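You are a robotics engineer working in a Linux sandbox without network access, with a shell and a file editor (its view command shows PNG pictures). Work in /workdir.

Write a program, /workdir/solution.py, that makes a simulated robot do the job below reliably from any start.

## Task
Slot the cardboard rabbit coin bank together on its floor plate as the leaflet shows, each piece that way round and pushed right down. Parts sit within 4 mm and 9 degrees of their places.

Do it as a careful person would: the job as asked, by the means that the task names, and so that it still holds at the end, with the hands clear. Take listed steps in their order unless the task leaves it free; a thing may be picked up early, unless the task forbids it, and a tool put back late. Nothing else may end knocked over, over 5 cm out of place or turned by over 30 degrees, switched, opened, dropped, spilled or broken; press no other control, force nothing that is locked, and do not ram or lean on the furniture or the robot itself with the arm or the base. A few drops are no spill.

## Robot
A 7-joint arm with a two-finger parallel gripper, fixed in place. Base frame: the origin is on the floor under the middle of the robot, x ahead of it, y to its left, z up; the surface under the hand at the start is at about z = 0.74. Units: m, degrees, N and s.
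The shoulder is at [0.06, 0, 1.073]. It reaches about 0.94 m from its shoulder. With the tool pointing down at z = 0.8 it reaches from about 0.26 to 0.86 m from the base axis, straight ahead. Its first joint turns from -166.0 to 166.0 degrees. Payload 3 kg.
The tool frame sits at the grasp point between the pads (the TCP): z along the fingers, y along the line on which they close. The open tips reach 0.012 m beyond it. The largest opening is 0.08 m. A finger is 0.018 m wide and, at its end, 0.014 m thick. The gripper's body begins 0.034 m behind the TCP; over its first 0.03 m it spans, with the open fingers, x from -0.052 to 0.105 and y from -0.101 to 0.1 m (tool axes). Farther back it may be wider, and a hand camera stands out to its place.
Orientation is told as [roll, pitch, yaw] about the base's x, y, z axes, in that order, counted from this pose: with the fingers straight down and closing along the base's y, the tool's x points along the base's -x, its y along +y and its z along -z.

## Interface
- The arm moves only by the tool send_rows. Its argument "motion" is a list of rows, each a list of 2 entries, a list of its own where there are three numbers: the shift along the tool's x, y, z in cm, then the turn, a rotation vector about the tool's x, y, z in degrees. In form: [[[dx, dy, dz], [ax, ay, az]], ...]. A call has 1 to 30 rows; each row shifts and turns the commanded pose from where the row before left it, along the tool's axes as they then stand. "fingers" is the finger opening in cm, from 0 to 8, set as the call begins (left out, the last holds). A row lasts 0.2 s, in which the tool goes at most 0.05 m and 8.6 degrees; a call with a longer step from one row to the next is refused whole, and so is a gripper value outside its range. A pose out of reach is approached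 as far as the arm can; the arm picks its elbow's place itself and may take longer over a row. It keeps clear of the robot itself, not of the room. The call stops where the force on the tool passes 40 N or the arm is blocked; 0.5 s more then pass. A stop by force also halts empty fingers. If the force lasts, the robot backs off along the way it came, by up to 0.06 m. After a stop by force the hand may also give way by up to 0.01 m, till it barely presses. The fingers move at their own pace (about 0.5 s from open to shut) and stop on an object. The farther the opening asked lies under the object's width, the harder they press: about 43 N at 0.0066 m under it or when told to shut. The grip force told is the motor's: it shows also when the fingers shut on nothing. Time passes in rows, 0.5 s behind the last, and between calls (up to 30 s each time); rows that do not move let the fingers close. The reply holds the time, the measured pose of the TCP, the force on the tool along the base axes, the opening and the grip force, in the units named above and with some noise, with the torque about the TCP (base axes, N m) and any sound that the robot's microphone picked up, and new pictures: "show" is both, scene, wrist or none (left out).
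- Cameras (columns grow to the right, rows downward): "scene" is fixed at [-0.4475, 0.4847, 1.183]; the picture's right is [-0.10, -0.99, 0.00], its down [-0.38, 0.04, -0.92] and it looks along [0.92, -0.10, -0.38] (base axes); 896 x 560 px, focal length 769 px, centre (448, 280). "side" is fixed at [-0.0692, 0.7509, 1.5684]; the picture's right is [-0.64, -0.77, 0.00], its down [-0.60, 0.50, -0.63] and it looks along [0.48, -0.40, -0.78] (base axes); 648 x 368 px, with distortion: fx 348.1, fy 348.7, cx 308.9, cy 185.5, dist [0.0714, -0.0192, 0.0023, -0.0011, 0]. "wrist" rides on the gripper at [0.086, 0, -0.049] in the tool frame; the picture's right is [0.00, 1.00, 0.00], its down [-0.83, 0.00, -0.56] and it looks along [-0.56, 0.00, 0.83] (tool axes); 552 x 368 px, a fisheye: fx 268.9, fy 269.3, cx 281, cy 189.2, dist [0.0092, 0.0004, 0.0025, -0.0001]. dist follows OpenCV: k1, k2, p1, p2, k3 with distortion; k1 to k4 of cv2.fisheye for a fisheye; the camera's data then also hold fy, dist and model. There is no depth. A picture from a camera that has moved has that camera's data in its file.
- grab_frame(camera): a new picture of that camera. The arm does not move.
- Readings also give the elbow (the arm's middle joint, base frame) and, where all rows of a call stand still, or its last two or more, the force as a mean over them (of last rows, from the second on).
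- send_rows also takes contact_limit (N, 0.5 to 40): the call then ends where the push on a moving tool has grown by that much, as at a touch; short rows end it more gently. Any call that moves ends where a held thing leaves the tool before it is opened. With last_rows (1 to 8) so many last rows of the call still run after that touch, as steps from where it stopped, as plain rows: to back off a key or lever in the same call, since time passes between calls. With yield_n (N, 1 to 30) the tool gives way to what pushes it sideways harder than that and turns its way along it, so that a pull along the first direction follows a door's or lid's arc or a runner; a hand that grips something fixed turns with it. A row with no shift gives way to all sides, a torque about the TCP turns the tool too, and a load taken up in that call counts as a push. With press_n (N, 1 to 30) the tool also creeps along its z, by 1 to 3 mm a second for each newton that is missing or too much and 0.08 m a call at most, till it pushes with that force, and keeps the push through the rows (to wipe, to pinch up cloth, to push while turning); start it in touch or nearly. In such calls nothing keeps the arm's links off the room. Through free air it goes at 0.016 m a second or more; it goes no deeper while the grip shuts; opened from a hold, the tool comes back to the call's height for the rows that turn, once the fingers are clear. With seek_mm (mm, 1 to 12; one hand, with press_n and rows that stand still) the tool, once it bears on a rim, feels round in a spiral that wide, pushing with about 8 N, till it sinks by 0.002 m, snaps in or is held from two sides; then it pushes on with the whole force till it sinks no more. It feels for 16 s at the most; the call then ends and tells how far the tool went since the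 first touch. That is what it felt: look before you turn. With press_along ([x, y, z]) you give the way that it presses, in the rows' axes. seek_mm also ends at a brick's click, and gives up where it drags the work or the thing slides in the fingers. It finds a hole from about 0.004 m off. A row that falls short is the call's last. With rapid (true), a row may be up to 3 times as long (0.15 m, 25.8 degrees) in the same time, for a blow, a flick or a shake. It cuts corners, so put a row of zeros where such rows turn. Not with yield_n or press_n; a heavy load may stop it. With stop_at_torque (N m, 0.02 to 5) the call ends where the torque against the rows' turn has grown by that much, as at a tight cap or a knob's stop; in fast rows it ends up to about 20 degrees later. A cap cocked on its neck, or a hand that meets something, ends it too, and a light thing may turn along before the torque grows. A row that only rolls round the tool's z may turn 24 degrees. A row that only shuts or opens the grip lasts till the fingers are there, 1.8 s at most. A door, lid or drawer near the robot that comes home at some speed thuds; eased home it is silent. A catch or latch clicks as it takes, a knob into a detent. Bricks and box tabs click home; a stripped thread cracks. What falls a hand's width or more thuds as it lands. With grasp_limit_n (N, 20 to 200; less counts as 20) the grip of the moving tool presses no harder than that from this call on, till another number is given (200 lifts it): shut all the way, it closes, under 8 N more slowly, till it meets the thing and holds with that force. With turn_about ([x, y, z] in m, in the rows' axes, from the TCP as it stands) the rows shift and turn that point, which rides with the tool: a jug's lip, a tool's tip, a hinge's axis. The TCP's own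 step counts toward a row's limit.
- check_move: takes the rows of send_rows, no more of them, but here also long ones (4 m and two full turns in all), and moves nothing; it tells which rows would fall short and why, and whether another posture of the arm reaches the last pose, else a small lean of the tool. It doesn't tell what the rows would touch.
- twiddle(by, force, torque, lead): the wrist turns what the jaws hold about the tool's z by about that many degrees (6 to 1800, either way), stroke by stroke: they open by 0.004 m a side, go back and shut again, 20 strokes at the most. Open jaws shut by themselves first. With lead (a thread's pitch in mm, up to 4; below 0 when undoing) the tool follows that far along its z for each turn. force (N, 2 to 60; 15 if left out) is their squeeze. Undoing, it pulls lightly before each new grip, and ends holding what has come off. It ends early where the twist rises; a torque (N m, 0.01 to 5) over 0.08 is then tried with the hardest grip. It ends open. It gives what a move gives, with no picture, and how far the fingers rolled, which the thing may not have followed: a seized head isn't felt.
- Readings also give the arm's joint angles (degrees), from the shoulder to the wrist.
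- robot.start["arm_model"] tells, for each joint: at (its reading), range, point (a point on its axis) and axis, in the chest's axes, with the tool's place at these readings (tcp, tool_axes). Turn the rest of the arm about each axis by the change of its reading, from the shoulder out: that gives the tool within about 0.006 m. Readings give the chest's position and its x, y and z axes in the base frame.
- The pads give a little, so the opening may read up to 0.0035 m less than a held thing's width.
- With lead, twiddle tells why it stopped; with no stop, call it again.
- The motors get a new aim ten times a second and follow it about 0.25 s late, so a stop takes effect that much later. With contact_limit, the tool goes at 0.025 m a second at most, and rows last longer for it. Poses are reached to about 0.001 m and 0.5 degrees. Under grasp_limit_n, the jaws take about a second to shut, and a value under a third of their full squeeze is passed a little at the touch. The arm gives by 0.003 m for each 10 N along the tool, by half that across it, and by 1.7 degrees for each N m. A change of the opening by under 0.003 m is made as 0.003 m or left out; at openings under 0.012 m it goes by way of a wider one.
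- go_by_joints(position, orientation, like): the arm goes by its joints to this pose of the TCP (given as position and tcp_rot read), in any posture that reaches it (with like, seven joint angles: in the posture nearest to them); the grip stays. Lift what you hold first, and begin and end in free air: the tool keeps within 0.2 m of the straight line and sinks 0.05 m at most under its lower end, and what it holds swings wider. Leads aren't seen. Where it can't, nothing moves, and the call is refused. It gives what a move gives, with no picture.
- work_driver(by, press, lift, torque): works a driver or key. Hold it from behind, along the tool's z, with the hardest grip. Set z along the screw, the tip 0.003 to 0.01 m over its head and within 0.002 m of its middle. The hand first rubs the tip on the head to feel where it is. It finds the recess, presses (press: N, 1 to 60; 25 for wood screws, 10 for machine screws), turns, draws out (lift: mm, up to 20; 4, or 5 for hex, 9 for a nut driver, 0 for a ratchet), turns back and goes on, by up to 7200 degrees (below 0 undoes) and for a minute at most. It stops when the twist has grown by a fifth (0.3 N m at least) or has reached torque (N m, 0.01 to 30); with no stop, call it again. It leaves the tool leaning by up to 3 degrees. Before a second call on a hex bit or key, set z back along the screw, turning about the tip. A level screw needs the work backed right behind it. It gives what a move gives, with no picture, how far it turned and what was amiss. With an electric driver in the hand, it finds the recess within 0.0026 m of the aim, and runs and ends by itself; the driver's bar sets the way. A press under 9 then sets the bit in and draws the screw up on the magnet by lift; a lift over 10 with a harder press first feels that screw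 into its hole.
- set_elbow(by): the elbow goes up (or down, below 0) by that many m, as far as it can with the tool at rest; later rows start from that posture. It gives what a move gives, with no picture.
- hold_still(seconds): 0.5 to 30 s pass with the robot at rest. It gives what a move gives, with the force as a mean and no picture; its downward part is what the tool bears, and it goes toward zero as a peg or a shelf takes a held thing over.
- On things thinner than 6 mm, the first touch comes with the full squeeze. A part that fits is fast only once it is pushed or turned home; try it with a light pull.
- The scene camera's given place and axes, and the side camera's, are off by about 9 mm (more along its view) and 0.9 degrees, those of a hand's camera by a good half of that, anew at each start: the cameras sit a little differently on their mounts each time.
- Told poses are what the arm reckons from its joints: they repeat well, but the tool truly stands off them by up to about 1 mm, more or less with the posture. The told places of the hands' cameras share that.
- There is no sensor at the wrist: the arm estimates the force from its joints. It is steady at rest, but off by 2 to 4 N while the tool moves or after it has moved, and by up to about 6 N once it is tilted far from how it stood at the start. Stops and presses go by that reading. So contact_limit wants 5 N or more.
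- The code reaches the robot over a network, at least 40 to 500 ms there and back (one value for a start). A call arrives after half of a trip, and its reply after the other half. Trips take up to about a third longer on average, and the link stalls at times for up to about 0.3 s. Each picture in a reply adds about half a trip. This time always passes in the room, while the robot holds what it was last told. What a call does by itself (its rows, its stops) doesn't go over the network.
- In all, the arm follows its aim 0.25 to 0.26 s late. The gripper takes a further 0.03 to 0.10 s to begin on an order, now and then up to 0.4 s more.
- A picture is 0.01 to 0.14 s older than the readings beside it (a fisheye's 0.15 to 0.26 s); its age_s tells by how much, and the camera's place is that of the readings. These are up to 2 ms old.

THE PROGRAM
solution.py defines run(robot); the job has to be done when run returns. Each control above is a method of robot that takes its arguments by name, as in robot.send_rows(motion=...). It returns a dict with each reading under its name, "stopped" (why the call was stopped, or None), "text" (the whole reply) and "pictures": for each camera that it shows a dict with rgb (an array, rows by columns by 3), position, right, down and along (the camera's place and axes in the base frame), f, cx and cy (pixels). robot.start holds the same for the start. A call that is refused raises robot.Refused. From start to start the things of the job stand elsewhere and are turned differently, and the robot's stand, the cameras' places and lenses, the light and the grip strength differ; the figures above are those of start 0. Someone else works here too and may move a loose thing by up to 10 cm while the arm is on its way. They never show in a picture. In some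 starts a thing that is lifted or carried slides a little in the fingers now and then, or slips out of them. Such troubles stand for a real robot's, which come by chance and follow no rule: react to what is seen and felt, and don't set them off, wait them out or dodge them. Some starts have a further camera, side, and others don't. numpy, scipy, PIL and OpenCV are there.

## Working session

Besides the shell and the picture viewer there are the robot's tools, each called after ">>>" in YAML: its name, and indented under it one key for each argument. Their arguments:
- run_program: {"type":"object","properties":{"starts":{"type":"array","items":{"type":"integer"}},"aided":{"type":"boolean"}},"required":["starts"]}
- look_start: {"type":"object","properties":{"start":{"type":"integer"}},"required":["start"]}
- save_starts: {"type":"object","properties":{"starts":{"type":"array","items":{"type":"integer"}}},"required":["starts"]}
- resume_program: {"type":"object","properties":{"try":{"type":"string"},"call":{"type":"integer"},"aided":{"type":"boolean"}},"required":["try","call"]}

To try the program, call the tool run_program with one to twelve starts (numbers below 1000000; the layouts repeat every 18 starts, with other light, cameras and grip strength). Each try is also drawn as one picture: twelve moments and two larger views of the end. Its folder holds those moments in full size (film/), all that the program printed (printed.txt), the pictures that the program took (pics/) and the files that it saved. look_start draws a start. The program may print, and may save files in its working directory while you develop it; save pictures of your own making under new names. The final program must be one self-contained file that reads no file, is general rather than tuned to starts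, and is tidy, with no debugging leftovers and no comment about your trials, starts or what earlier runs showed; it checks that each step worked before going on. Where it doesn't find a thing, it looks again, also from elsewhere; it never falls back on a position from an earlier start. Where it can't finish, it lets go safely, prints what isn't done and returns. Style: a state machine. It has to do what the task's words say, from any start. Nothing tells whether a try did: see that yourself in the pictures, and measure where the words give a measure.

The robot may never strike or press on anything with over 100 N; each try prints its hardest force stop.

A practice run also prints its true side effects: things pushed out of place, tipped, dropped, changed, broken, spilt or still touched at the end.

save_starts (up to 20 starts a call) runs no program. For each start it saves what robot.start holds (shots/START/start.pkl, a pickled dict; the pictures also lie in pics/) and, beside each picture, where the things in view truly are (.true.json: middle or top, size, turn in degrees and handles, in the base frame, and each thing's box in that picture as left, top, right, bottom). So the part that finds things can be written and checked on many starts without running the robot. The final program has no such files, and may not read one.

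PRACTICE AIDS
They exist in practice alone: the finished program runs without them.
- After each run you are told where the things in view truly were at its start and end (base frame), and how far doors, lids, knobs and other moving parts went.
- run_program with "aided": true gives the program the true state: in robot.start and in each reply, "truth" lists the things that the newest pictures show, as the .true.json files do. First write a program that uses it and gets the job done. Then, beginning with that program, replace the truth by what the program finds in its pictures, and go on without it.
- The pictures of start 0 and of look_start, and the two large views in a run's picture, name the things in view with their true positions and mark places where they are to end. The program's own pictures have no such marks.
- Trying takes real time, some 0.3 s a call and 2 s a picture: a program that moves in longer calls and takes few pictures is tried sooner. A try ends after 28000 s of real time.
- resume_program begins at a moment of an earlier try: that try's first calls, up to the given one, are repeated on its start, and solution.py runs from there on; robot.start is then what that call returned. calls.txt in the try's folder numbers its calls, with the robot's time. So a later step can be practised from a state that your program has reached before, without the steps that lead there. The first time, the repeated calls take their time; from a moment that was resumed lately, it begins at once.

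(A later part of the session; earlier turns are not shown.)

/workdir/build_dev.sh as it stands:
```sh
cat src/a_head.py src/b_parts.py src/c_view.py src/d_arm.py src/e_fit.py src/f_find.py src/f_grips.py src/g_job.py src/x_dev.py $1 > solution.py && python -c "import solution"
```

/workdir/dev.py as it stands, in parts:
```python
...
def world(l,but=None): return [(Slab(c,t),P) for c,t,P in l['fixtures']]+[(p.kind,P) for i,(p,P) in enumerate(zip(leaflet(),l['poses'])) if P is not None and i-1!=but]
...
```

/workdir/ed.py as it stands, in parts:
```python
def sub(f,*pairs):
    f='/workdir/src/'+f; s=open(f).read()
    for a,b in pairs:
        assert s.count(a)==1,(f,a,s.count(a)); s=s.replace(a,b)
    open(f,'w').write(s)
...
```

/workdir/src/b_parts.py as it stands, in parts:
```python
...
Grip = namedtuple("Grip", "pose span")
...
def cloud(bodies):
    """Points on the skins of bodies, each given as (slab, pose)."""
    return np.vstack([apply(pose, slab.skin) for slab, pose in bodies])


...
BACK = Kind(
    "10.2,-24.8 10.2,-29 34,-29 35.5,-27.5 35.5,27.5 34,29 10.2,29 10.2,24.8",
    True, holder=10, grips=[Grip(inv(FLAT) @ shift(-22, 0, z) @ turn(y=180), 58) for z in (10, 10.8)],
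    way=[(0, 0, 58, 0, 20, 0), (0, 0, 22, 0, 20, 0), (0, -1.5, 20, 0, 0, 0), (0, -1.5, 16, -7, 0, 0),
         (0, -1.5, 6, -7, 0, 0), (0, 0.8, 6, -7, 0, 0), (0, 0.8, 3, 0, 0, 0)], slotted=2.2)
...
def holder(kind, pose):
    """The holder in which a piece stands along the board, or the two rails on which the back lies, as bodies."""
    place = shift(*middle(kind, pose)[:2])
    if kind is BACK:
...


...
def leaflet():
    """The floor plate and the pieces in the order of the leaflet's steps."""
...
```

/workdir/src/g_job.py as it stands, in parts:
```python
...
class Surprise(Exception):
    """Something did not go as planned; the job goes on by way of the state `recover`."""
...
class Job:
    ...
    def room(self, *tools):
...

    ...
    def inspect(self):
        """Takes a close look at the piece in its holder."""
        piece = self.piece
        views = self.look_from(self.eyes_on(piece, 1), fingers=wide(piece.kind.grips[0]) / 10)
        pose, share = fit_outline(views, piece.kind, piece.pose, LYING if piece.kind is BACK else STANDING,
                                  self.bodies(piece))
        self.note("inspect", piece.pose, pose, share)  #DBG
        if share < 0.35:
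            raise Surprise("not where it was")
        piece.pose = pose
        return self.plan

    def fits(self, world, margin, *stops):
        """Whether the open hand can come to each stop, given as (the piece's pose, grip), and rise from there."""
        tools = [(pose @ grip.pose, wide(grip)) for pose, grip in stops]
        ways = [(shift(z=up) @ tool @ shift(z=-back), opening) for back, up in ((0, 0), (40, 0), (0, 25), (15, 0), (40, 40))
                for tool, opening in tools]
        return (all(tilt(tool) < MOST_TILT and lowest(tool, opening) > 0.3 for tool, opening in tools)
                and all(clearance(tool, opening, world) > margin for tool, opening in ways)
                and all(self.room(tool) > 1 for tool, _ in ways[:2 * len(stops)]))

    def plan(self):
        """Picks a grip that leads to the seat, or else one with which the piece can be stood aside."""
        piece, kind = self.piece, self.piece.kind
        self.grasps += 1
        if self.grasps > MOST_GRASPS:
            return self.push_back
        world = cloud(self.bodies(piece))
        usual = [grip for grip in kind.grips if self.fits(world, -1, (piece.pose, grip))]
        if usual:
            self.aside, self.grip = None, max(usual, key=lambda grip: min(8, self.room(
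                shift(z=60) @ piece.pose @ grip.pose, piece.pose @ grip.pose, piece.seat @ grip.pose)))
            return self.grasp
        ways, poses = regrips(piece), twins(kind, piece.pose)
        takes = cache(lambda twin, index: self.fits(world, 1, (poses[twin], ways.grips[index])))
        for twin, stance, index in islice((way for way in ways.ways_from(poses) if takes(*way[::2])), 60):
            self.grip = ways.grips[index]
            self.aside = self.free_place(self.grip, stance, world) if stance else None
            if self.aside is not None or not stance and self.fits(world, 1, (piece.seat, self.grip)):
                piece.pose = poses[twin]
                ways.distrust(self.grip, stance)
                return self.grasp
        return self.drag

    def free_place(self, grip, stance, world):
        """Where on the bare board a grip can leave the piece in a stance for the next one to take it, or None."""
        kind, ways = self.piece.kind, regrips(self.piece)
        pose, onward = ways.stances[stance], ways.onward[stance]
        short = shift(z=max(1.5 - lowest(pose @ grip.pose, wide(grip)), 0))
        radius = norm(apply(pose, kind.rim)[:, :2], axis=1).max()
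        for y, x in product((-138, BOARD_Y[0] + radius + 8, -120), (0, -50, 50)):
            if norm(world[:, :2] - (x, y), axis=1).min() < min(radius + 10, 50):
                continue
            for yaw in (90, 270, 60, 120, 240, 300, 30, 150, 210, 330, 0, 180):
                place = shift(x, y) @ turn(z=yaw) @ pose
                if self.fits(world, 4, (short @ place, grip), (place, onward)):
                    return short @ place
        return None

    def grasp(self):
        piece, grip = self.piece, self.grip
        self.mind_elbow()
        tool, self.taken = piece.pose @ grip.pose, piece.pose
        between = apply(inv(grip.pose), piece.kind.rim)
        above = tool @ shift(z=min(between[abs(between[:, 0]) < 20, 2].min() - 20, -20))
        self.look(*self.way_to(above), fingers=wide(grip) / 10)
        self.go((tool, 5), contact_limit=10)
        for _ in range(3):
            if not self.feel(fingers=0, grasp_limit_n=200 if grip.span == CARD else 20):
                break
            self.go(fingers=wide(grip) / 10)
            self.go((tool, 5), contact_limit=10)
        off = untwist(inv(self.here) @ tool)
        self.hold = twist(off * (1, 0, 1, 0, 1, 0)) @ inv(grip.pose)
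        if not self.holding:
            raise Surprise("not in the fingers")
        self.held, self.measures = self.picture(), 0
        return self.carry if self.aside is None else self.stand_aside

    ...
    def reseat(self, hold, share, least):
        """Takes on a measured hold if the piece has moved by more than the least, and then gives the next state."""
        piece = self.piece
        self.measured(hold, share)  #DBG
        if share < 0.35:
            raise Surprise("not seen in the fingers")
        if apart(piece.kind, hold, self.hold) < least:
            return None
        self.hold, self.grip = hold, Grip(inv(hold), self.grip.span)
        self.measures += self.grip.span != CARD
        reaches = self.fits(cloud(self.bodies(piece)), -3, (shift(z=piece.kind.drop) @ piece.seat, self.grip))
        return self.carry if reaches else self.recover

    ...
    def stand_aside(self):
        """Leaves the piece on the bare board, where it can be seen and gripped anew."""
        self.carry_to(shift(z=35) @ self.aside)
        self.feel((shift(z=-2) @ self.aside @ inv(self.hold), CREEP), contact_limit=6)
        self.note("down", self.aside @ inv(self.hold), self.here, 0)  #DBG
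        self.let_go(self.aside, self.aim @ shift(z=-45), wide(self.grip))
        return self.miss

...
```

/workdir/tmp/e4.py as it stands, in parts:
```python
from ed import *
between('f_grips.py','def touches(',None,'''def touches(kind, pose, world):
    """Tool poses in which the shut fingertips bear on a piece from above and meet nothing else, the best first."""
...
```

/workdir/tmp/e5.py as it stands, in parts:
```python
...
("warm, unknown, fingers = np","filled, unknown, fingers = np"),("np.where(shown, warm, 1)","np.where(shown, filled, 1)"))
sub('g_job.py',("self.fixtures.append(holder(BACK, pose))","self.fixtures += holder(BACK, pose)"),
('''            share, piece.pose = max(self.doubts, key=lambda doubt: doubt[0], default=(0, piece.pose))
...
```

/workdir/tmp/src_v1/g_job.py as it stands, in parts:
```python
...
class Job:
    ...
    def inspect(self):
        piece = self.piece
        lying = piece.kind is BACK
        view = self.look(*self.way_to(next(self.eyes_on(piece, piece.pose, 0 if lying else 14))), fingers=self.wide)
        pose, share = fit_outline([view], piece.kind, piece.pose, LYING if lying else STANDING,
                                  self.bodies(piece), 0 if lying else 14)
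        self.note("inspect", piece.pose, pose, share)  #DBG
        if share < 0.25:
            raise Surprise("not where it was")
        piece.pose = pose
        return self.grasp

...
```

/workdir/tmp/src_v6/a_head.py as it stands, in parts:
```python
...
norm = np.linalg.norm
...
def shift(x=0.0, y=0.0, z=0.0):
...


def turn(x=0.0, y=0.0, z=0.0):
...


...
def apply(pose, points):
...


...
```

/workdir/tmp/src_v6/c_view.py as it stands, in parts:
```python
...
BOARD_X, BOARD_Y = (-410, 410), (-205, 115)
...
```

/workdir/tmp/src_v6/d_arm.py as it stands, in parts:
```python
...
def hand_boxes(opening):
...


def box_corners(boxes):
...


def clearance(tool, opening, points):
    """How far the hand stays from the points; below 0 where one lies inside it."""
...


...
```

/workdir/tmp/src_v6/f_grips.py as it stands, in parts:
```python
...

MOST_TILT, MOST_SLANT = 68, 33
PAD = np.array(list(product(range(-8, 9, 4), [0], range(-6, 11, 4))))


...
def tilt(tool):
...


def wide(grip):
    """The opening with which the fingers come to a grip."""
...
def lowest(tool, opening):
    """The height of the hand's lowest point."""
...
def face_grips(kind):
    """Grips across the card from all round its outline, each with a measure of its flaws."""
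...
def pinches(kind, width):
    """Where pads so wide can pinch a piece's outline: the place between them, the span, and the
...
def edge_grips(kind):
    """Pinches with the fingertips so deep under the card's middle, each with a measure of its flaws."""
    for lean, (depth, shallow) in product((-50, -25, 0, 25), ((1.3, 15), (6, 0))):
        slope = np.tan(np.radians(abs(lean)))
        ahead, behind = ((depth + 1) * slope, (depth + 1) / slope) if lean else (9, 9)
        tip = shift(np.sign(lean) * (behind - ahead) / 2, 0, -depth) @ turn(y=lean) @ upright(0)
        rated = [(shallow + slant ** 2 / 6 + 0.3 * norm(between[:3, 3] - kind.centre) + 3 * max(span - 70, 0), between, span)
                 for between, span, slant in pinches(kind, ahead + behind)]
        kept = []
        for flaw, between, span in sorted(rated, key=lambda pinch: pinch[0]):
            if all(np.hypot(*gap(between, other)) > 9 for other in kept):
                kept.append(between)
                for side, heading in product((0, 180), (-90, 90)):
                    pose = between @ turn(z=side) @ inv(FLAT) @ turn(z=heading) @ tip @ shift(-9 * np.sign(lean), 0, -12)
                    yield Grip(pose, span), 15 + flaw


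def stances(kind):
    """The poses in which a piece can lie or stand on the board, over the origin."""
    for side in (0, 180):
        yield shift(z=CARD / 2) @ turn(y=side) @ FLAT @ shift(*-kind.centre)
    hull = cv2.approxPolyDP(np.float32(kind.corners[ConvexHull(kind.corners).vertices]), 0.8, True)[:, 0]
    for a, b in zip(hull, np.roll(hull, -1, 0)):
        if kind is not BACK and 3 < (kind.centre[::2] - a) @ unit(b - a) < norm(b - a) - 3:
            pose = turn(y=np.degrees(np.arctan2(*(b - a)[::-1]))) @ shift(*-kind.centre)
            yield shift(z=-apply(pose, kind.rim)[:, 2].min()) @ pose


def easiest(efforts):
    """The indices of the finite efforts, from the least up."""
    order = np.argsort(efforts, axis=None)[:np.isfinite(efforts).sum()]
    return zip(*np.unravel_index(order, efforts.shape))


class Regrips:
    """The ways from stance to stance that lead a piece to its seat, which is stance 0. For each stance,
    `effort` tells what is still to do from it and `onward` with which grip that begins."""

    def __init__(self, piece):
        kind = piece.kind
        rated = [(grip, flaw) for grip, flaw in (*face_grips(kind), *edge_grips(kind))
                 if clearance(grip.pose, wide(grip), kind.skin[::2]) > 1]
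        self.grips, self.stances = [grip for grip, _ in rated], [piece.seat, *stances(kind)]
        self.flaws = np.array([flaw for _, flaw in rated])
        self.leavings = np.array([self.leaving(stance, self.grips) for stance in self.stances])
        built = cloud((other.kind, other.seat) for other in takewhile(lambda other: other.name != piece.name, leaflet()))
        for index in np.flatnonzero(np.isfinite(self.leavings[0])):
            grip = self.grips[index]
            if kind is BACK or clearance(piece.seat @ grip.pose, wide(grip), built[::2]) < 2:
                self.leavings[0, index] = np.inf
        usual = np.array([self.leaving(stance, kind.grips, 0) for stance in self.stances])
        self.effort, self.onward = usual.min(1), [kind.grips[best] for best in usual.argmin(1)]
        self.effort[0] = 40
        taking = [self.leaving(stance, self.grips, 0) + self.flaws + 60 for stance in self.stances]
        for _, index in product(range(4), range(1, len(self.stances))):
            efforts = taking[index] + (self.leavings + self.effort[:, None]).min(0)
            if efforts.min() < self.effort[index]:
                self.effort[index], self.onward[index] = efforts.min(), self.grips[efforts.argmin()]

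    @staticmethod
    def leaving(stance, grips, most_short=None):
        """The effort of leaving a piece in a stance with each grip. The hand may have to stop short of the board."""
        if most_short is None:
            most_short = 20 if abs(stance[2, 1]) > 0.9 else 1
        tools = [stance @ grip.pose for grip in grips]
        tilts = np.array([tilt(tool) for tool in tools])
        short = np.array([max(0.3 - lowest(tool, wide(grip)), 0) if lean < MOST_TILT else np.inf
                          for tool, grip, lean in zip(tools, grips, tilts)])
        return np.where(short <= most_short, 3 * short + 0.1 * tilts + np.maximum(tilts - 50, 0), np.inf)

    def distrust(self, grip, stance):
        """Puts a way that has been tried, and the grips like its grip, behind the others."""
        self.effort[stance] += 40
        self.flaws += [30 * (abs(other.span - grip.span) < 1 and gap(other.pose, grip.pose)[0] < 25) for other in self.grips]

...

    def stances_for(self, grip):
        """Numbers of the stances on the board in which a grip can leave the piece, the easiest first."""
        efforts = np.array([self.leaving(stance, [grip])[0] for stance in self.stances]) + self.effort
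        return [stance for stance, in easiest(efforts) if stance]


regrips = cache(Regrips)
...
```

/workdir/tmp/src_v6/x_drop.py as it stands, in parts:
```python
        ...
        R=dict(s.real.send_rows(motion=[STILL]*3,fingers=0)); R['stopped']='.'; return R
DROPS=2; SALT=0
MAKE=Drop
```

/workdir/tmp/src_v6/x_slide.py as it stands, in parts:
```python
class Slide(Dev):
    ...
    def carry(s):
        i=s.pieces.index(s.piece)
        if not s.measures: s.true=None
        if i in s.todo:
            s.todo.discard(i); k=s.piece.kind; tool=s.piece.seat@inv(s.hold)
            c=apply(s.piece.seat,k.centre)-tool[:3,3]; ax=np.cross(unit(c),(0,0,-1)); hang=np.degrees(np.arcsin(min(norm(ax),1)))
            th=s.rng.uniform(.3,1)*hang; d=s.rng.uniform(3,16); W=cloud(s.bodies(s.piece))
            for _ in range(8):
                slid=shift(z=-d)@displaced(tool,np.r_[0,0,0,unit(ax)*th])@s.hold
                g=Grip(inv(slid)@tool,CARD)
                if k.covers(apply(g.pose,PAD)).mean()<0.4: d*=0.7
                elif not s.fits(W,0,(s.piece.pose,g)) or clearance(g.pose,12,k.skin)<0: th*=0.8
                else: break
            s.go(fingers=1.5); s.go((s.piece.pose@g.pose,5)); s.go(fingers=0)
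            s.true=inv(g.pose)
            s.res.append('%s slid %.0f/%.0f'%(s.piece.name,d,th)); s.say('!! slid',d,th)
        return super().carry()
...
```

View /workdir/v/dp.png

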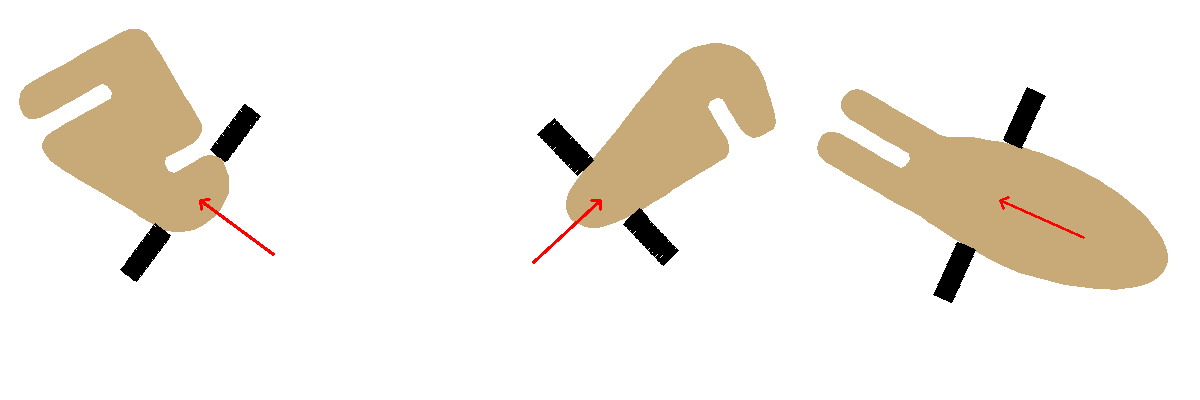

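```bash
cd /workdir; cat > tmp/e1.py <<'EOF'
from ed import *
sub('f_grips.py',
('MOST_TILT, MOST_SLANT = 68, 33\n','MOST_TILT, MOST_SLANT = 68, 33\nPROP_HEIGHT, PROP_LEAN = 10, 15\n'),
('''        rated = [(shallow + slant ** 2 / 6 + 0.3 * norm(between[:3, 3] - kind.centre) + 3 * max(span - 70, 0), between, span)
                 for between, span, slant in pinches(kind, ahead + behind)]
''','''        rated = [(shallow + slant ** 2 / 6 + 0.3 * norm(between[:3, 3] - kind.centre) + 3 * max(span - 70, 0), between, span)
                 for between, span, slant in pinches(kind, ahead + behind) if not lean or slant < 12 and span > 24]
'''),
('yield Grip(pose, span), 15 + flaw','yield Grip(pose, span), 15 + flaw + lean ** 2 / 150'),
('''    """The poses in which a piece can lie or stand on the board, over the origin."""''',
 '''    """The poses in which a piece can lie or stand on the board, over the origin, or lean on a holder that begins there."""'''),
('''            yield shift(z=-apply(pose, kind.rim)[:, 2].min()) @ pose
''','''            pose = shift(z=-apply(pose, kind.rim)[:, 2].min()) @ pose
            yield pose
            if apply(pose, kind.centre)[2] < 30:
                yield from (shift(0, -4.6, 0.5) @ turn(x=-PROP_LEAN) @ turn(z=side) @ pose for side in (0, 180))


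def propped(stance):
    return 0.1 < abs(stance[2, 1]) < 0.9


def headroom(stance, grip):
    """How far the open hand, at a grip, stays above what bears the piece."""
    corners = apply(stance @ grip.pose, box_corners(hand_boxes(wide(grip))))
    return (corners[..., 2] - propped(stance) * PROP_HEIGHT * (corners[..., 1] > 1)).min()


def props(fixtures):
    """Frames at the middle of each side of the low holders, their y pointing into the holder."""
    for slab, pose in fixtures:
        if 2 * slab.half == PROP_HEIGHT:
            for yaw in (0, 90, 270, 180):
                yield shift(*pose[:2, 3]) @ turn(z=yaw) @ shift(y=-slab.corners[:, 0 if yaw % 180 else 1].max())
'''),
('''            most_short = 20 if abs(stance[2, 1]) > 0.9 else 1
        tools = [stance @ grip.pose for grip in grips]
        tilts = np.array([tilt(tool) for tool in tools])
        short = np.array([max(0.3 - lowest(tool, wide(grip)), 0) if lean < MOST_TILT else np.inf
                          for tool, grip, lean in zip(tools, grips, tilts)])
''','''            most_short = 20 if abs(stance[2, 1]) > 0.9 else 5 if propped(stance) else 1
        tilts = np.array([tilt(stance @ grip.pose) for grip in grips])
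        short = np.array([max(0.3 - headroom(stance, grip), 0) if lean < MOST_TILT else np.inf
                          for grip, lean in zip(grips, tilts)])
'''),
)
EOF
PYTHONPATH=. python tmp/e1.py; grep -n "leaving(" src/*.py
```

```text
src/f_grips.py:126:        self.leavings = np.array([self.leaving(stance, self.grips) for stance in self.stances])
src/f_grips.py:132:        usual = np.array([self.leaving(stance, kind.grips, 0) for stance in self.stances])
src/f_grips.py:135:        taking = [self.leaving(stance, self.grips, 0) + self.flaws + 60 for stance in self.stances]
src/f_grips.py:142:    def leaving(stance, grips, most_short=None):
src/f_grips.py:158:        taking = np.array([self.leaving(pose, self.grips, 0) + self.flaws for pose in poses])
src/f_grips.py:163:        efforts = np.array([self.leaving(stance, [grip])[0] for stance in self.stances]) + self.effort
```

```bash
cd /workdir; cat > tmp/e1.py <<'EOF'
from ed import *
between('f_grips.py','def headroom(stance, grip):','def props(fixtures):','''def strain(pose, grips, most_short=0, prop=False):
    """The effort of each grip on a piece at a pose. The hand may stop so far short of the board, or of a prop."""
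    efforts = np.full(len(grips), np.inf)
    for index, grip in enumerate(grips):
        tool = pose @ grip.pose
        if tilt(tool) < MOST_TILT:
            corners = apply(tool, box_corners(hand_boxes(wide(grip))))
            short = max(0.3 - (corners[..., 2] - prop * PROP_HEIGHT * (corners[..., 1] > 1)).min(), 0)
            if short <= most_short:
                efforts[index] = 3 * short + 0.1 * tilt(tool) + max(tilt(tool) - 50, 0)
    return efforts


''')
between('f_grips.py','    @staticmethod\n    def leaving','    def distrust','''    @staticmethod
    def leaving(stance, grips):
        """The effort of leaving a piece in a stance with each grip. One that is to stand free must be set right down."""
        return strain(stance, grips, 5 if propped(stance) else 20 if abs(stance[2, 1]) > 0.9 else 1, propped(stance))

''')
sub('f_grips.py',
('self.leaving(stance, kind.grips, 0) for','strain(stance, kind.grips, 0, propped(stance)) for'),
('[self.leaving(stance, self.grips, 0) + self.flaws + 60','[strain(stance, self.grips, 0, propped(stance)) + self.flaws + 60'),
('[self.leaving(pose, self.grips, 0) + self.flaws','[strain(pose, self.grips) + self.flaws'),
('''def easiest(efforts):''','''def bare_spots(radius, world):
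    """Frames on the open part of the board for a piece of this size."""
    for y, x in product((-138, BOARD_Y[0] + radius + 8, -120), (0, -50, 50)):
        if norm(world[:, :2] - (x, y), axis=1).min() > min(radius + 10, 50):
            yield from (shift(x, y) @ turn(z=yaw) for yaw in (90, 270, 60, 120, 240, 300, 30, 150, 210, 330, 0, 180))


def easiest(efforts):'''))
between('g_job.py','    def free_place(self','    def grasp(self','''    def free_place(self, grip, stance, world):
        """Where on the board a grip can leave the piece in a stance for the next one to take it, or None."""
        kind, ways = self.piece.kind, regrips(self.piece)
        pose, onward = ways.stances[stance], ways.onward[stance]
        short = shift(z=max(1.5 - lowest(pose @ grip.pose, wide(grip)), 0))
        tall = KDTree(world[world[:, 2] > PROP_HEIGHT + 1])
        radius = norm(apply(pose, kind.rim)[:, :2], axis=1).max()
        for spot in props(self.fixtures) if propped(pose) else bare_spots(radius, world):
            place = spot @ pose
            if (tall.query(apply(place, kind.rim))[0].min() > 6
                    and self.fits(world, 0.5 if propped(pose) else 4, (short @ place, grip), (place, onward))):
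                return short @ place
        return None

''')
sub('g_job.py',('if share < 0.35:\n            raise Surprise("not where it was")','if share < 0.25:\n            raise Surprise("not where it was")'),
('"""Leaves the piece on the bare board, where','"""Leaves the piece on the board, where'))
EOF
PYTHONPATH=. python tmp/e1.py; export OMP_NUM_THREADS=1; (python t_plan.py 0 "[6,8,10,13,14,5]" 2 > tmp/a.txt 2>&1 & python t_plan.py 306 "[7,9,10,13,11,12]" 2 > tmp/b.txt 2>&1; wait); cut -c1-250 tmp/a.txt tmp/b.txt
```

```text
[  45.59 -539.84  328.48]
far foot   10 flat: E26/0>flat E27/24>-74p(+5)@-123,-154 F>0 ok t25 | flat: E26/0>flat E60/0>flat E27/0>flat E30/0>flat E56/0>flat
far paw    12 flat: E40/49>-89p(+2)@-158,-169 ok[F] t41 | flat: E40/49>-89p(+2)@-197,-158 F>-89 ok[F] t39
carrot     25 flat: E27/0>flat E24/25>-84 F>4 ok t17 | flat: E27/24>-84 F>4 ok t17
whiskers   9 flat: E58/25>0p@-194,-159 ok t15 | flat: E65/24>0p(+3)@-194,-160 ok t15
far ear    11 flat: E29/0>flat E28/50>-2 ok t2 | flat: E29/0>flat E28/50>-2 ok t2
tail       30 flat: E30/50>35p@125,-100 ok t15 | flat: E53/0>flat E27/49>-71 F>-28 ok t58
[  44.28 -535.86  326.27]
near foot  7 flat: E26/49>-74p(+2)@-154,-169 F>0 ok t25 | flat: E26/0>flat E27/24>-74p(+5)@-296,-154 F>0 ok t25
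near paw   17 flat: E37/49>-89p@-123,-158 F>-89 ok[F] t39 | flat: E37/24>-89p@-123,-161 F>-89 ok[F] t39
carrot     24 flat: E27/0>flat E27/24>-84 F>4 ok t17 | flat: E24/25>-94 F>4 ok t17
whiskers   13 flat: E64/0>flat E58/25>0p@-194,-160 ok t15 | flat: E64/0>flat E58/25>0p@-194,-160 ok t15
muzzle     15 flat: E65/0>flat E69/50>38 ok t38 | flat: E69/50>38 ok t38
face       14 flat: ok[E74/49] t49 | flat: E67/49>-109 F>-3 ok t3
```

```bash
cd /workdir; cat > tmp/e1.py <<'EOF'
from ed import *
between('f_grips.py','class Regrips:','    @staticmethod\n    def leaving','''class Regrips:
    """The ways from stance to stance that lead a piece to its seat, which is stance 0. For each stance,
    `effort` tells what is still to do from it, and `onward` the same for each grip with which that may begin."""

    def __init__(self, piece):
        kind = piece.kind
        rated = [(grip, 0) for grip in kind.grips] + [(grip, flaw) for grip, flaw in (*face_grips(kind), *edge_grips(kind))
                                                      if clearance(grip.pose, wide(grip), kind.skin[::2]) > 1]
        self.grips, self.stances = [grip for grip, _ in rated], [piece.seat, *stances(kind)]
        self.flaws = np.array([flaw for _, flaw in rated])
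        self.leavings = np.array([self.leaving(stance, self.grips) + 60 for stance in self.stances])
        built = cloud((other.kind, other.seat) for other in takewhile(lambda other: other.name != piece.name, leaflet()))
        for index in np.flatnonzero(np.isfinite(self.leavings[0])):
            grip = self.grips[index]
            free = kind is not BACK and clearance(piece.seat @ grip.pose, wide(grip), built[::2]) > 2
            self.leavings[0, index] += 40 if free else np.inf
        self.leavings[0, :len(kind.grips)] = 0
        takings = np.array([strain(stance, self.grips, 0, propped(stance)) + self.flaws for stance in self.stances])
        self.effort = np.r_[0, np.full(len(self.stances) - 1, np.inf)]
        for _ in range(5):
            self.onward = takings + (self.leavings + self.effort[:, None]).min(0)
            self.effort[1:] = self.onward[1:].min(1)

''')
sub('f_grips.py',('''    def stances_for(self, grip):''','''    def grips_for(self, stance):
        """The grips that best lead on from a stance."""
        return [self.grips[index] for index, in easiest(self.onward[stance])
                if self.onward[stance, index] < self.onward[stance].min() + 30][:16]

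    def stances_for(self, grip):'''))
between('f_grips.py','def props(fixtures):','def bare_spots','''def props(fixtures):
    """Frames at the sides of the low holders, their y pointing into the holder."""
    for (slab, pose), yaw in product(fixtures, (0, 90, 270, 180)):
        along, across = slab.corners.max(0)[::-1 if yaw % 180 else 1]
        if 2 * slab.half == PROP_HEIGHT:
            yield from (shift(*pose[:2, 3]) @ turn(z=yaw) @ shift(x, -across) for x in {0, max(along - 12, 0), min(12 - along, 0)})


''')
sub('g_job.py',('pose, onward = ways.stances[stance], ways.onward[stance]','pose, onward = ways.stances[stance], ways.grips_for(stance)'),
('''        for spot in props(self.fixtures) if propped(pose) else bare_spots(radius, world):
            place = spot @ pose
            if (tall.query(apply(place, kind.rim))[0].min() > 6
                    and self.fits(world, 0.5 if propped(pose) else 4, (short @ place, grip), (place, onward))):
                return short @ place
''','''        spots, margin = (props(self.fixtures), 1) if propped(pose) else (bare_spots(radius, world), 4)
        for place in (spot @ pose for spot in spots):
            if (tall.query(apply(place, kind.rim))[0].min() > 6 and self.fits(world, margin, short @ place, grip)
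                    and any(self.fits(world, margin, place, other) for other in onward)):
                return short @ place
'''),
('self.fits(world, -1, (piece.pose, grip))','self.fits(world, -1, piece.pose, grip)'),
('self.fits(world, 1, (poses[twin], ways.grips[index]))','self.fits(world, 1, poses[twin], ways.grips[index])'),
('self.fits(world, 1, (piece.seat, self.grip))','self.fits(world, 1, piece.seat, self.grip)'),
('-3, (shift(z=piece.kind.drop) @ piece.seat, self.grip))','-3, shift(z=piece.kind.drop) @ piece.seat, self.grip)'),
)
between('g_job.py','    def fits(self','    def plan(self','''    def fits(self, world, margin, pose, grip):
        """Whether the open hand can come to a grip on the piece at a pose, and rise from there."""
        tool, opening = pose @ grip.pose, wide(grip)
        way = [shift(z=up) @ tool @ shift(z=-back) for back, up in ((0, 0), (40, 0), (0, 25), (15, 0), (40, 40))]
        return (tilt(tool) < MOST_TILT and lowest(tool, opening) > 0.3
                and all(clearance(stop, opening, world) > margin for stop in way) and self.room(*way[:2]) > 1)

''')
EOF
PYTHONPATH=. python tmp/e1.py; grep -n "fits(" src/x_slide.py; sed -i 's/s.fits(W,0,(s.piece.pose,g))/s.fits(W,0,s.piece.pose,g)/' src/x_slide.py; export OMP_NUM_THREADS=1; (python t_plan.py 0 "[6,7,8,9,13]" 2 2 > tmp/a.txt 2>&1 & python t_plan.py 4 "[6,7,8,9,13]" 2 2 > tmp/b.txt 2>&1; wait); cut -c1-330 tmp/a.txt tmp/b.txt
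```

```text
19:                elif not s.fits(W,0,(s.piece.pose,g)) or clearance(g.pose,12,k.skin)<0: th*=0.8
[  45.59 -539.84  328.48]
far foot   17 flat: E26/0>flat E28/49>-74p@-123,-154 F>0 ok t25 | flat: E26/0>flat E28/49>-74p@-123,-154 F>0 ok t25 | flat: E26/0>flat E28/24>-74p@-296,-154 F>0 ok t25 | flat: E26/0>flat E28/24>-74p@-296,-154 F>0 ok t25
near foot  14 flat: E26/0>flat E28/49>-74p@-123,-154 F>0 ok t25 | flat: E26/0>flat E28/49>-74p@-123,-154 F>0 ok t25 | flat: E28/49>-74p@137,-101 F>0 ok t25 | flat: E26/0>flat E28/24>-74p@-296,-154 F>0 ok t25
far paw    37 flat: E57/25>29p(+3)@-126,-149 F>29 ok t29 | flat: E52/0>flat E46/50>29p(+6)@-226,-149 F>29 ok t29 | flat: E37/24>-89p@-123,-161 F>-89 ok[F] t29 | flat: E40/49>-89p(+2)@-197,-158 F>-89 ok[F] t29
near paw   16 flat: E46/50>29p(+6)@153,-98 F>29 ok t29 | flat: E40/49>-89p(+2)@-158,-169 ok[F] t41 | flat: E38/24>-89p(+3)@-297,-158 ok[F] t32 | flat: E46/50>29p(+6)@189,-90 F>29 ok t29
whiskers   18 flat: E32/0>flat E38/25>0p@-194,-159 ok t15 | flat: ok[E64/24] t24 | flat: E48/49>0p(+2)@146,-80 ok t15 | flat: E48/49>0p(+2)@143,-99 ok t15
[  41.73 -689.86  324.5 ]
far foot   12 flat: E26/0>flat E27/24>-74p(+5)@-123,-154 F>0 ok t25 | flat: E28/24>-74p@-123,-154 F>0 ok t25 | flat: E26/49>-74p(+2)@-165,-169 F>0 ok t25 | flat: E60/0>flat E28/49>-74p@-165,-169 F>0 ok t25
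near foot  12 flat: E26/0>flat E28/49>-74p@-154,-169 F>0 ok t25 | flat: E27/24>-74p(+5)@-123,-154 F>0 ok t25 | flat: E27/24>-74p(+5)@-296,-154 F>0 ok t25 | flat: E26/0>flat E27/24>-74p(+5)@-296,-154 F>0 ok t25
far paw    19 flat: E46/50>29p(+6)@-149,-166 F>29 ok t29 | flat: E57/25>29p(+3)@-126,-149 F>29 ok t29 | flat: E37/24>-89p@-123,-161 F>-89 F>-89p@137,-81 ok[F] t41 | flat: E57/25>29p(+3)@-126,-170 F>29 ok t29
near paw   17 flat: E57/50>29p@-126,-166 F>29 ok t29 | flat: E57/25>29p(+3)@-126,-149 F>29 ok t29 | flat: E40/49>-89p(+2)@-161,-169 F>-89 ok[F] t29 | flat: E57/25>29p(+3)@-126,-170 F>29 ok t29
whiskers   20 flat: E64/0>flat E58/25>0p@-194,-160 ok t15 | flat: E64/0>flat E48/49>0p(+2)@142,-99 ok t15 | flat: E32/0>flat E48/49>0p(+2)@142,-99 ok t15 | flat: E65/24>0p(+3)@-194,-160 ok t15
```

```bash
cd /workdir; sed -i 's/    def setup(s): s.todo=.*/    def setup(s): s.todo=set(s.rng.choice(POOL,DROPS,replace=False).tolist())/; s/^DROPS=2; SALT=0/POOL=[7,8,9,10,14]; DROPS=5; SALT=0/' src/x_drop.py; tail -9 src/x_drop.py | head -3; sh build_dev.sh src/x_drop.py
```

```text
    """lets chosen pieces fall once during the carry"""
    def setup(s): s.todo=set(s.rng.choice(POOL,DROPS,replace=False).tolist())
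    def hook(s,motion,o):
```

>>> run_program:
  starts: [400,401,402,403,404,405]
  aided: true

```text
start 400: the program ran to its end; ended at 2948 s after 814 calls; force stops 4, the hardest at 40 N; side effects: none; picture: runs/036_start400/film.png
truly, at the start (base frame, m): rabbit flank middle [0.447, 0.703, 0.789], turned -45.0 degrees; rabbit flank middle [0.344, 0.805, 0.789], turned -45.0 degrees; rabbit chest middle [0.705, 0.445, 0.804], turned -45.0 degrees; rabbit rump middle [0.804, 0.346, 0.797], turned -45.0 degrees; hind foot middle [0.291, 0.519, 0.763], turned -45.0 degrees; hind foot middle [0.221, 0.59, 0.763], turned -45.0 degrees; rabbit tail middle [0.348, 0.575, 0.771], turned -45.0 degrees; front paw middle [0.518, 0.293, 0.768], turned -45.0 degrees; front paw middle [0.581, 0.229, 0.768], turned -45.0 degrees; rabbit carrot middle [0.256, 0.667, 0.763], turned -45.0 degrees; rabbit muzzle middle [0.394, 0.643, 0.788], turned -45.0 degrees; rabbit face middle [0.305, 0.731, 0.783], turned -45.0 degrees; whisker piece middle [0.666, 0.257, 0.765], turned -45.0 degrees; rabbit ear middle [0.648, 0.388, 0.793], turned -45.0 degrees; rabbit ear middle [0.708, 0.328, 0.793], turned -45.0 degrees; slotted rabbit back middle [0.578, 0.346, 0.759], turned -45.0 degrees
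truly, at the end (base frame, m): rabbit flank middle [0.512, 0.503, 0.788], turned -45.0 degrees; rabbit flank middle [0.473, 0.465, 0.788], turned -45.0 degrees; rabbit chest middle [0.461, 0.515, 0.81], turned -135.0 degrees; rabbit rump middle [0.515, 0.461, 0.803], turned -135.0 degrees; hind foot middle [0.354, 0.43, 0.749], turned -105.0 degrees; hind foot middle [0.674, 0.217, 0.755], turned -63.0 degrees; rabbit tail middle [0.527, 0.45, 0.829], turned -45.0 degrees; front paw middle [0.477, 0.552, 0.802], turned -45.0 degrees; front paw middle [0.543, 0.192, 0.76], turned -37.0 degrees; rabbit carrot middle [0.227, 0.637, 0.763], turned -45.0 degrees; rabbit muzzle middle [0.365, 0.612, 0.788], turned -46.0 degrees; rabbit face middle [0.277, 0.701, 0.783], turned -45.0 degrees; whisker piece middle [0.635, 0.225, 0.765], turned -45.0 degrees; rabbit ear middle [0.618, 0.356, 0.793], turned -45.0 degrees; rabbit ear middle [0.678, 0.296, 0.793], turned -45.0 degrees; slotted rabbit back middle [0.488, 0.488, 0.823], turned 135.0 degrees
| far foot 10/20 . aside aside aside not in the fin aside not in the fin aside aside aside GAVE UP | near foot 7/20 . aside aside aside not in the fin stop drag aside aside aside GAVE UP | far paw 11/19 . not in the fin aside aside aside | near paw 5/20 . not in the fin not in the fin aside aside aside stop stop aside aside GAVE UP
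undone ['near paw']
drawn 41.9 probes 0 t 2948.0

start 401: the program ran to its end; ended at 2328 s after 625 calls; force stops 4, the hardest at 40 N; side effects: none; picture: runs/036_start401/film.png
truly, at the start (base frame, m): rabbit flank middle [0.412, 0.738, 0.789], turned -45.0 degrees; rabbit flank middle [0.309, 0.841, 0.789], turned -45.0 degrees; rabbit chest middle [0.67, 0.48, 0.804], turned -45.0 degrees; rabbit rump middle [0.769, 0.381, 0.797], turned -45.0 degrees; hind foot middle [0.256, 0.554, 0.763], turned -45.0 degrees; hind foot middle [0.185, 0.625, 0.763], turned -45.0 degrees; rabbit tail middle [0.313, 0.611, 0.771], turned -45.0 degrees; front paw middle [0.482, 0.328, 0.768], turned -45.0 degrees; front paw middle [0.546, 0.264, 0.768], turned -45.0 degrees; rabbit carrot middle [0.221, 0.703, 0.763], turned -45.0 degrees; rabbit muzzle middle [0.358, 0.678, 0.788], turned -45.0 degrees; rabbit face middle [0.27, 0.767, 0.783], turned -45.0 degrees; whisker piece middle [0.631, 0.293, 0.765], turned -45.0 degrees; rabbit ear middle [0.613, 0.424, 0.793], turned -45.0 degrees; rabbit ear middle [0.673, 0.364, 0.793], turned -45.0 degrees; slotted rabbit back middle [0.542, 0.381, 0.759], turned -45.0 degrees
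truly, at the end (base frame, m): rabbit flank middle [0.505, 0.569, 0.788], turned -45.0 degrees; rabbit flank middle [0.467, 0.531, 0.788], turned -45.0 degrees; rabbit chest middle [0.455, 0.581, 0.81], turned -135.0 degrees; rabbit rump middle [0.509, 0.527, 0.803], turned -135.0 degrees; hind foot middle [0.481, 0.628, 0.769], turned -44.0 degrees; hind foot middle [0.408, 0.555, 0.769], turned -47.0 degrees; rabbit tail middle [0.52, 0.516, 0.829], turned -45.0 degrees; front paw middle [0.47, 0.618, 0.802], turned -45.0 degrees; front paw middle [0.418, 0.565, 0.802], turned -45.0 degrees; rabbit carrot middle [0.436, 0.597, 0.812], turned 45.0 degrees; rabbit muzzle middle [0.441, 0.595, 0.849], turned -45.0 degrees; rabbit face middle [0.444, 0.592, 0.87], turned -133.0 degrees; whisker piece middle [0.386, 0.455, 0.749], turned -135.0 degrees; rabbit ear middle [0.458, 0.6, 0.915], turned -41.0 degrees; rabbit ear middle [0.436, 0.576, 0.915], turned -43.0 degrees; slotted rabbit back middle [0.481, 0.554, 0.823], turned 135.0 degrees
| far foot 10/20 . aside | near foot 12/20 . | far paw 7/19 . aside | near paw 13/20 . not in the fin not in the fin aside aside | whiskers 14/25 . aside not in the fin not in the fin not in the fin stop not in the fin not in the fin not in the fin aside GAVE UP
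undone []
drawn -0.8 probes 8 t 2327.5

start 402: the program ran to its end; ended at 2019 s after 555 calls; force stops 0; side effects: none; picture: runs/036_start402/film.png
truly, at the start (base frame, m): rabbit flank middle [0.447, 0.632, 0.789], turned -45.0 degrees; rabbit flank middle [0.344, 0.735, 0.789], turned -45.0 degrees; rabbit chest middle [0.705, 0.374, 0.804], turned -45.0 degrees; rabbit rump middle [0.804, 0.275, 0.797], turned -45.0 degrees; hind foot middle [0.291, 0.448, 0.763], turned -45.0 degrees; hind foot middle [0.221, 0.519, 0.763], turned -45.0 degrees; rabbit tail middle [0.348, 0.505, 0.771], turned -45.0 degrees; front paw middle [0.518, 0.222, 0.768], turned -45.0 degrees; front paw middle [0.581, 0.158, 0.768], turned -45.0 degrees; rabbit carrot middle [0.256, 0.597, 0.763], turned -45.0 degrees; rabbit muzzle middle [0.394, 0.572, 0.788], turned -45.0 degrees; rabbit face middle [0.305, 0.66, 0.783], turned -45.0 degrees; whisker piece middle [0.666, 0.187, 0.765], turned -45.0 degrees; rabbit ear middle [0.648, 0.318, 0.793], turned -45.0 degrees; rabbit ear middle [0.708, 0.257, 0.793], turned -45.0 degrees; slotted rabbit back middle [0.578, 0.275, 0.759], turned -45.0 degrees
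truly, at the end (base frame, m): rabbit flank middle [0.541, 0.462, 0.788], turned -45.0 degrees; rabbit flank middle [0.503, 0.424, 0.788], turned -45.0 degrees; rabbit chest middle [0.491, 0.474, 0.81], turned -135.0 degrees; rabbit rump middle [0.545, 0.42, 0.803], turned -135.0 degrees; hind foot middle [0.449, 0.501, 0.769], turned -45.0 degrees; hind foot middle [0.695, 0.18, 0.756], turned -43.0 degrees; rabbit tail middle [0.556, 0.409, 0.829], turned -45.0 degrees; front paw middle [0.506, 0.511, 0.802], turned -45.0 degrees; front paw middle [0.454, 0.459, 0.802], turned -45.0 degrees; rabbit carrot middle [0.473, 0.491, 0.812], turned 45.0 degrees; rabbit muzzle middle [0.477, 0.489, 0.849], turned -46.0 degrees; rabbit face middle [0.48, 0.485, 0.87], turned -133.0 degrees; whisker piece middle [0.463, 0.504, 0.854], turned -136.0 degrees; rabbit ear middle [0.494, 0.493, 0.915], turned -43.0 degrees; rabbit ear middle [0.472, 0.47, 0.915], turned -45.0 degrees; slotted rabbit back middle [0.518, 0.447, 0.823], turned 135.0 degrees
| far foot 11/20 . GAVE UP | near foot 8/20 . aside aside aside aside aside aside aside aside aside GAVE UP | far paw 8/19 . aside | near paw 9/20 . | whiskers 11/25 .
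undone []
drawn 0.0 probes 2 t 2018.6

start 403: the program ran to its end; ended at 2565 s after 755 calls; force stops 0; side effects: none; picture: runs/036_start403/film.png
truly, at the start (base frame, m): rabbit flank middle [0.447, 0.632, 0.789], turned -45.0 degrees; rabbit flank middle [0.344, 0.735, 0.789], turned -45.0 degrees; rabbit chest middle [0.705, 0.374, 0.804], turned -45.0 degrees; rabbit rump middle [0.804, 0.275, 0.797], turned -45.0 degrees; hind foot middle [0.291, 0.448, 0.763], turned -45.0 degrees; hind foot middle [0.221, 0.519, 0.763], turned -45.0 degrees; rabbit tail middle [0.348, 0.505, 0.771], turned -45.0 degrees; front paw middle [0.518, 0.222, 0.768], turned -45.0 degrees; front paw middle [0.581, 0.158, 0.768], turned -45.0 degrees; rabbit carrot middle [0.256, 0.597, 0.763], turned -45.0 degrees; rabbit muzzle middle [0.394, 0.572, 0.788], turned -45.0 degrees; rabbit face middle [0.305, 0.66, 0.783], turned -45.0 degrees; whisker piece middle [0.666, 0.187, 0.765], turned -45.0 degrees; rabbit ear middle [0.648, 0.318, 0.793], turned -45.0 degrees; rabbit ear middle [0.708, 0.258, 0.793], turned -45.0 degrees; slotted rabbit back middle [0.578, 0.275, 0.759], turned -45.0 degrees
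truly, at the end (base frame, m): rabbit flank middle [0.537, 0.46, 0.788], turned -44.0 degrees; rabbit flank middle [0.5, 0.421, 0.788], turned -43.0 degrees; rabbit chest middle [0.487, 0.471, 0.81], turned -134.0 degrees; rabbit rump middle [0.542, 0.418, 0.803], turned -134.0 degrees; hind foot middle [0.511, 0.518, 0.769], turned -44.0 degrees; hind foot middle [0.238, 0.659, 0.749], turned -168.0 degrees; rabbit tail middle [0.553, 0.407, 0.829], turned -44.0 degrees; front paw middle [0.501, 0.508, 0.802], turned -44.0 degrees; front paw middle [0.45, 0.454, 0.802], turned -44.0 degrees; rabbit carrot middle [0.468, 0.487, 0.812], turned 46.0 degrees; rabbit muzzle middle [0.473, 0.485, 0.849], turned -46.0 degrees; rabbit face middle [0.476, 0.481, 0.87], turned -133.0 degrees; whisker piece middle [0.458, 0.5, 0.854], turned -135.0 degrees; rabbit ear middle [0.49, 0.489, 0.915], turned -43.0 degrees; rabbit ear middle [0.468, 0.466, 0.915], turned -44.0 degrees; slotted rabbit back middle [0.514, 0.445, 0.823], turned 136.0 degrees
| far foot 6/20 . | near foot 13/20 . aside aside aside not in the fin aside aside aside aside not in the fin GAVE UP | far paw 12/19 . aside | near paw 13/20 . aside aside aside aside | whiskers 9/26 . aside not in the fin not in the fin not in the fin not in the fin blocked aside aside not in the fin out of reach
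undone []
drawn 0.0 probes 8 t 2564.6

start 404: the program ran to its end; ended at 2287 s after 642 calls; force stops 0; side effects: none; picture: runs/036_start404/film.png
truly, at the start (base frame, m): rabbit flank middle [0.412, 0.667, 0.789], turned -45.0 degrees; rabbit flank middle [0.309, 0.77, 0.789], turned -45.0 degrees; rabbit chest middle [0.67, 0.409, 0.804], turned -45.0 degrees; rabbit rump middle [0.769, 0.31, 0.797], turned -45.0 degrees; hind foot middle [0.256, 0.484, 0.763], turned -45.0 degrees; hind foot middle [0.185, 0.554, 0.763], turned -45.0 degrees; rabbit tail middle [0.313, 0.54, 0.771], turned -45.0 degrees; front paw middle [0.482, 0.257, 0.768], turned -45.0 degrees; front paw middle [0.546, 0.194, 0.768], turned -45.0 degrees; rabbit carrot middle [0.221, 0.632, 0.763], turned -45.0 degrees; rabbit muzzle middle [0.358, 0.608, 0.788], turned -45.0 degrees; rabbit face middle [0.27, 0.696, 0.783], turned -45.0 degrees; whisker piece middle [0.631, 0.222, 0.765], turned -45.0 degrees; rabbit ear middle [0.613, 0.353, 0.793], turned -45.0 degrees; rabbit ear middle [0.673, 0.293, 0.793], turned -45.0 degrees; slotted rabbit back middle [0.542, 0.31, 0.759], turned -45.0 degrees
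truly, at the end (base frame, m): rabbit flank middle [0.506, 0.496, 0.788], turned -45.0 degrees; rabbit flank middle [0.467, 0.458, 0.788], turned -45.0 degrees; rabbit chest middle [0.455, 0.508, 0.81], turned -135.0 degrees; rabbit rump middle [0.509, 0.454, 0.803], turned -135.0 degrees; hind foot middle [0.481, 0.555, 0.769], turned -45.0 degrees; hind foot middle [0.648, 0.179, 0.749], turned -34.0 degrees; rabbit tail middle [0.521, 0.443, 0.829], turned -45.0 degrees; front paw middle [0.471, 0.545, 0.802], turned -45.0 degrees; front paw middle [0.419, 0.493, 0.802], turned -45.0 degrees; rabbit carrot middle [0.438, 0.524, 0.812], turned 45.0 degrees; rabbit muzzle middle [0.442, 0.523, 0.849], turned -48.0 degrees; rabbit face middle [0.445, 0.519, 0.87], turned -136.0 degrees; whisker piece middle [0.428, 0.538, 0.854], turned -138.0 degrees; rabbit ear middle [0.461, 0.527, 0.915], turned -45.0 degrees; rabbit ear middle [0.438, 0.504, 0.915], turned -45.0 degrees; slotted rabbit back middle [0.482, 0.481, 0.823], turned 135.0 degrees
| far foot 8/20 . | near foot 10/20 . drag aside aside aside aside aside aside aside aside GAVE UP | far paw 9/19 . aside | near paw 10/20 . aside stop stop | whiskers 7/25 . aside not in the fin aside not in the fin aside
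undone []
drawn 0.0 probes 0 t 2287.4

start 405: the program ran to its end; ended at 1298 s after 342 calls; force stops 0; side effects: none; picture: runs/036_start405/film.png
truly, at the start (base frame, m): rabbit flank middle [0.447, 0.632, 0.789], turned -45.0 degrees; rabbit flank middle [0.344, 0.735, 0.789], turned -45.0 degrees; rabbit chest middle [0.705, 0.374, 0.804], turned -45.0 degrees; rabbit rump middle [0.804, 0.275, 0.797], turned -45.0 degrees; hind foot middle [0.291, 0.448, 0.763], turned -45.0 degrees; hind foot middle [0.221, 0.519, 0.763], turned -45.0 degrees; rabbit tail middle [0.348, 0.505, 0.771], turned -45.0 degrees; front paw middle [0.518, 0.222, 0.768], turned -45.0 degrees; front paw middle [0.581, 0.158, 0.768], turned -45.0 degrees; rabbit carrot middle [0.256, 0.597, 0.763], turned -45.0 degrees; rabbit muzzle middle [0.394, 0.572, 0.788], turned -45.0 degrees; rabbit face middle [0.305, 0.66, 0.783], turned -45.0 degrees; whisker piece middle [0.666, 0.187, 0.765], turned -45.0 degrees; rabbit ear middle [0.648, 0.318, 0.793], turned -45.0 degrees; rabbit ear middle [0.708, 0.257, 0.793], turned -45.0 degrees; slotted rabbit back middle [0.578, 0.275, 0.759], turned -45.0 degrees
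truly, at the end (base frame, m): rabbit flank middle [0.544, 0.457, 0.788], turned -45.0 degrees; rabbit flank middle [0.506, 0.419, 0.788], turned -45.0 degrees; rabbit chest middle [0.494, 0.469, 0.81], turned -134.0 degrees; rabbit rump middle [0.548, 0.416, 0.803], turned -135.0 degrees; hind foot middle [0.519, 0.517, 0.769], turned -44.0 degrees; hind foot middle [0.446, 0.443, 0.769], turned -43.0 degrees; rabbit tail middle [0.559, 0.404, 0.83], turned -45.0 degrees; front paw middle [0.523, 0.377, 0.768], turned -45.0 degrees; front paw middle [0.586, 0.152, 0.768], turned -45.0 degrees; rabbit carrot middle [0.258, 0.589, 0.763], turned -45.0 degrees; rabbit muzzle middle [0.396, 0.565, 0.788], turned -45.0 degrees; rabbit face middle [0.307, 0.653, 0.783], turned -44.0 degrees; whisker piece middle [0.671, 0.181, 0.765], turned -45.0 degrees; rabbit ear middle [0.652, 0.312, 0.793], turned -45.0 degrees; rabbit ear middle [0.712, 0.252, 0.793], turned -45.0 degrees; slotted rabbit back middle [0.521, 0.443, 0.823], turned 135.0 degrees
| far foot 6/20 . | near foot 5/20 . not in the fin aside aside aside out of reach not in the fin | far paw 11/19 . GAVE UP
undone ['far paw']
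drawn 0.0 probes 0 t 1297.7
```

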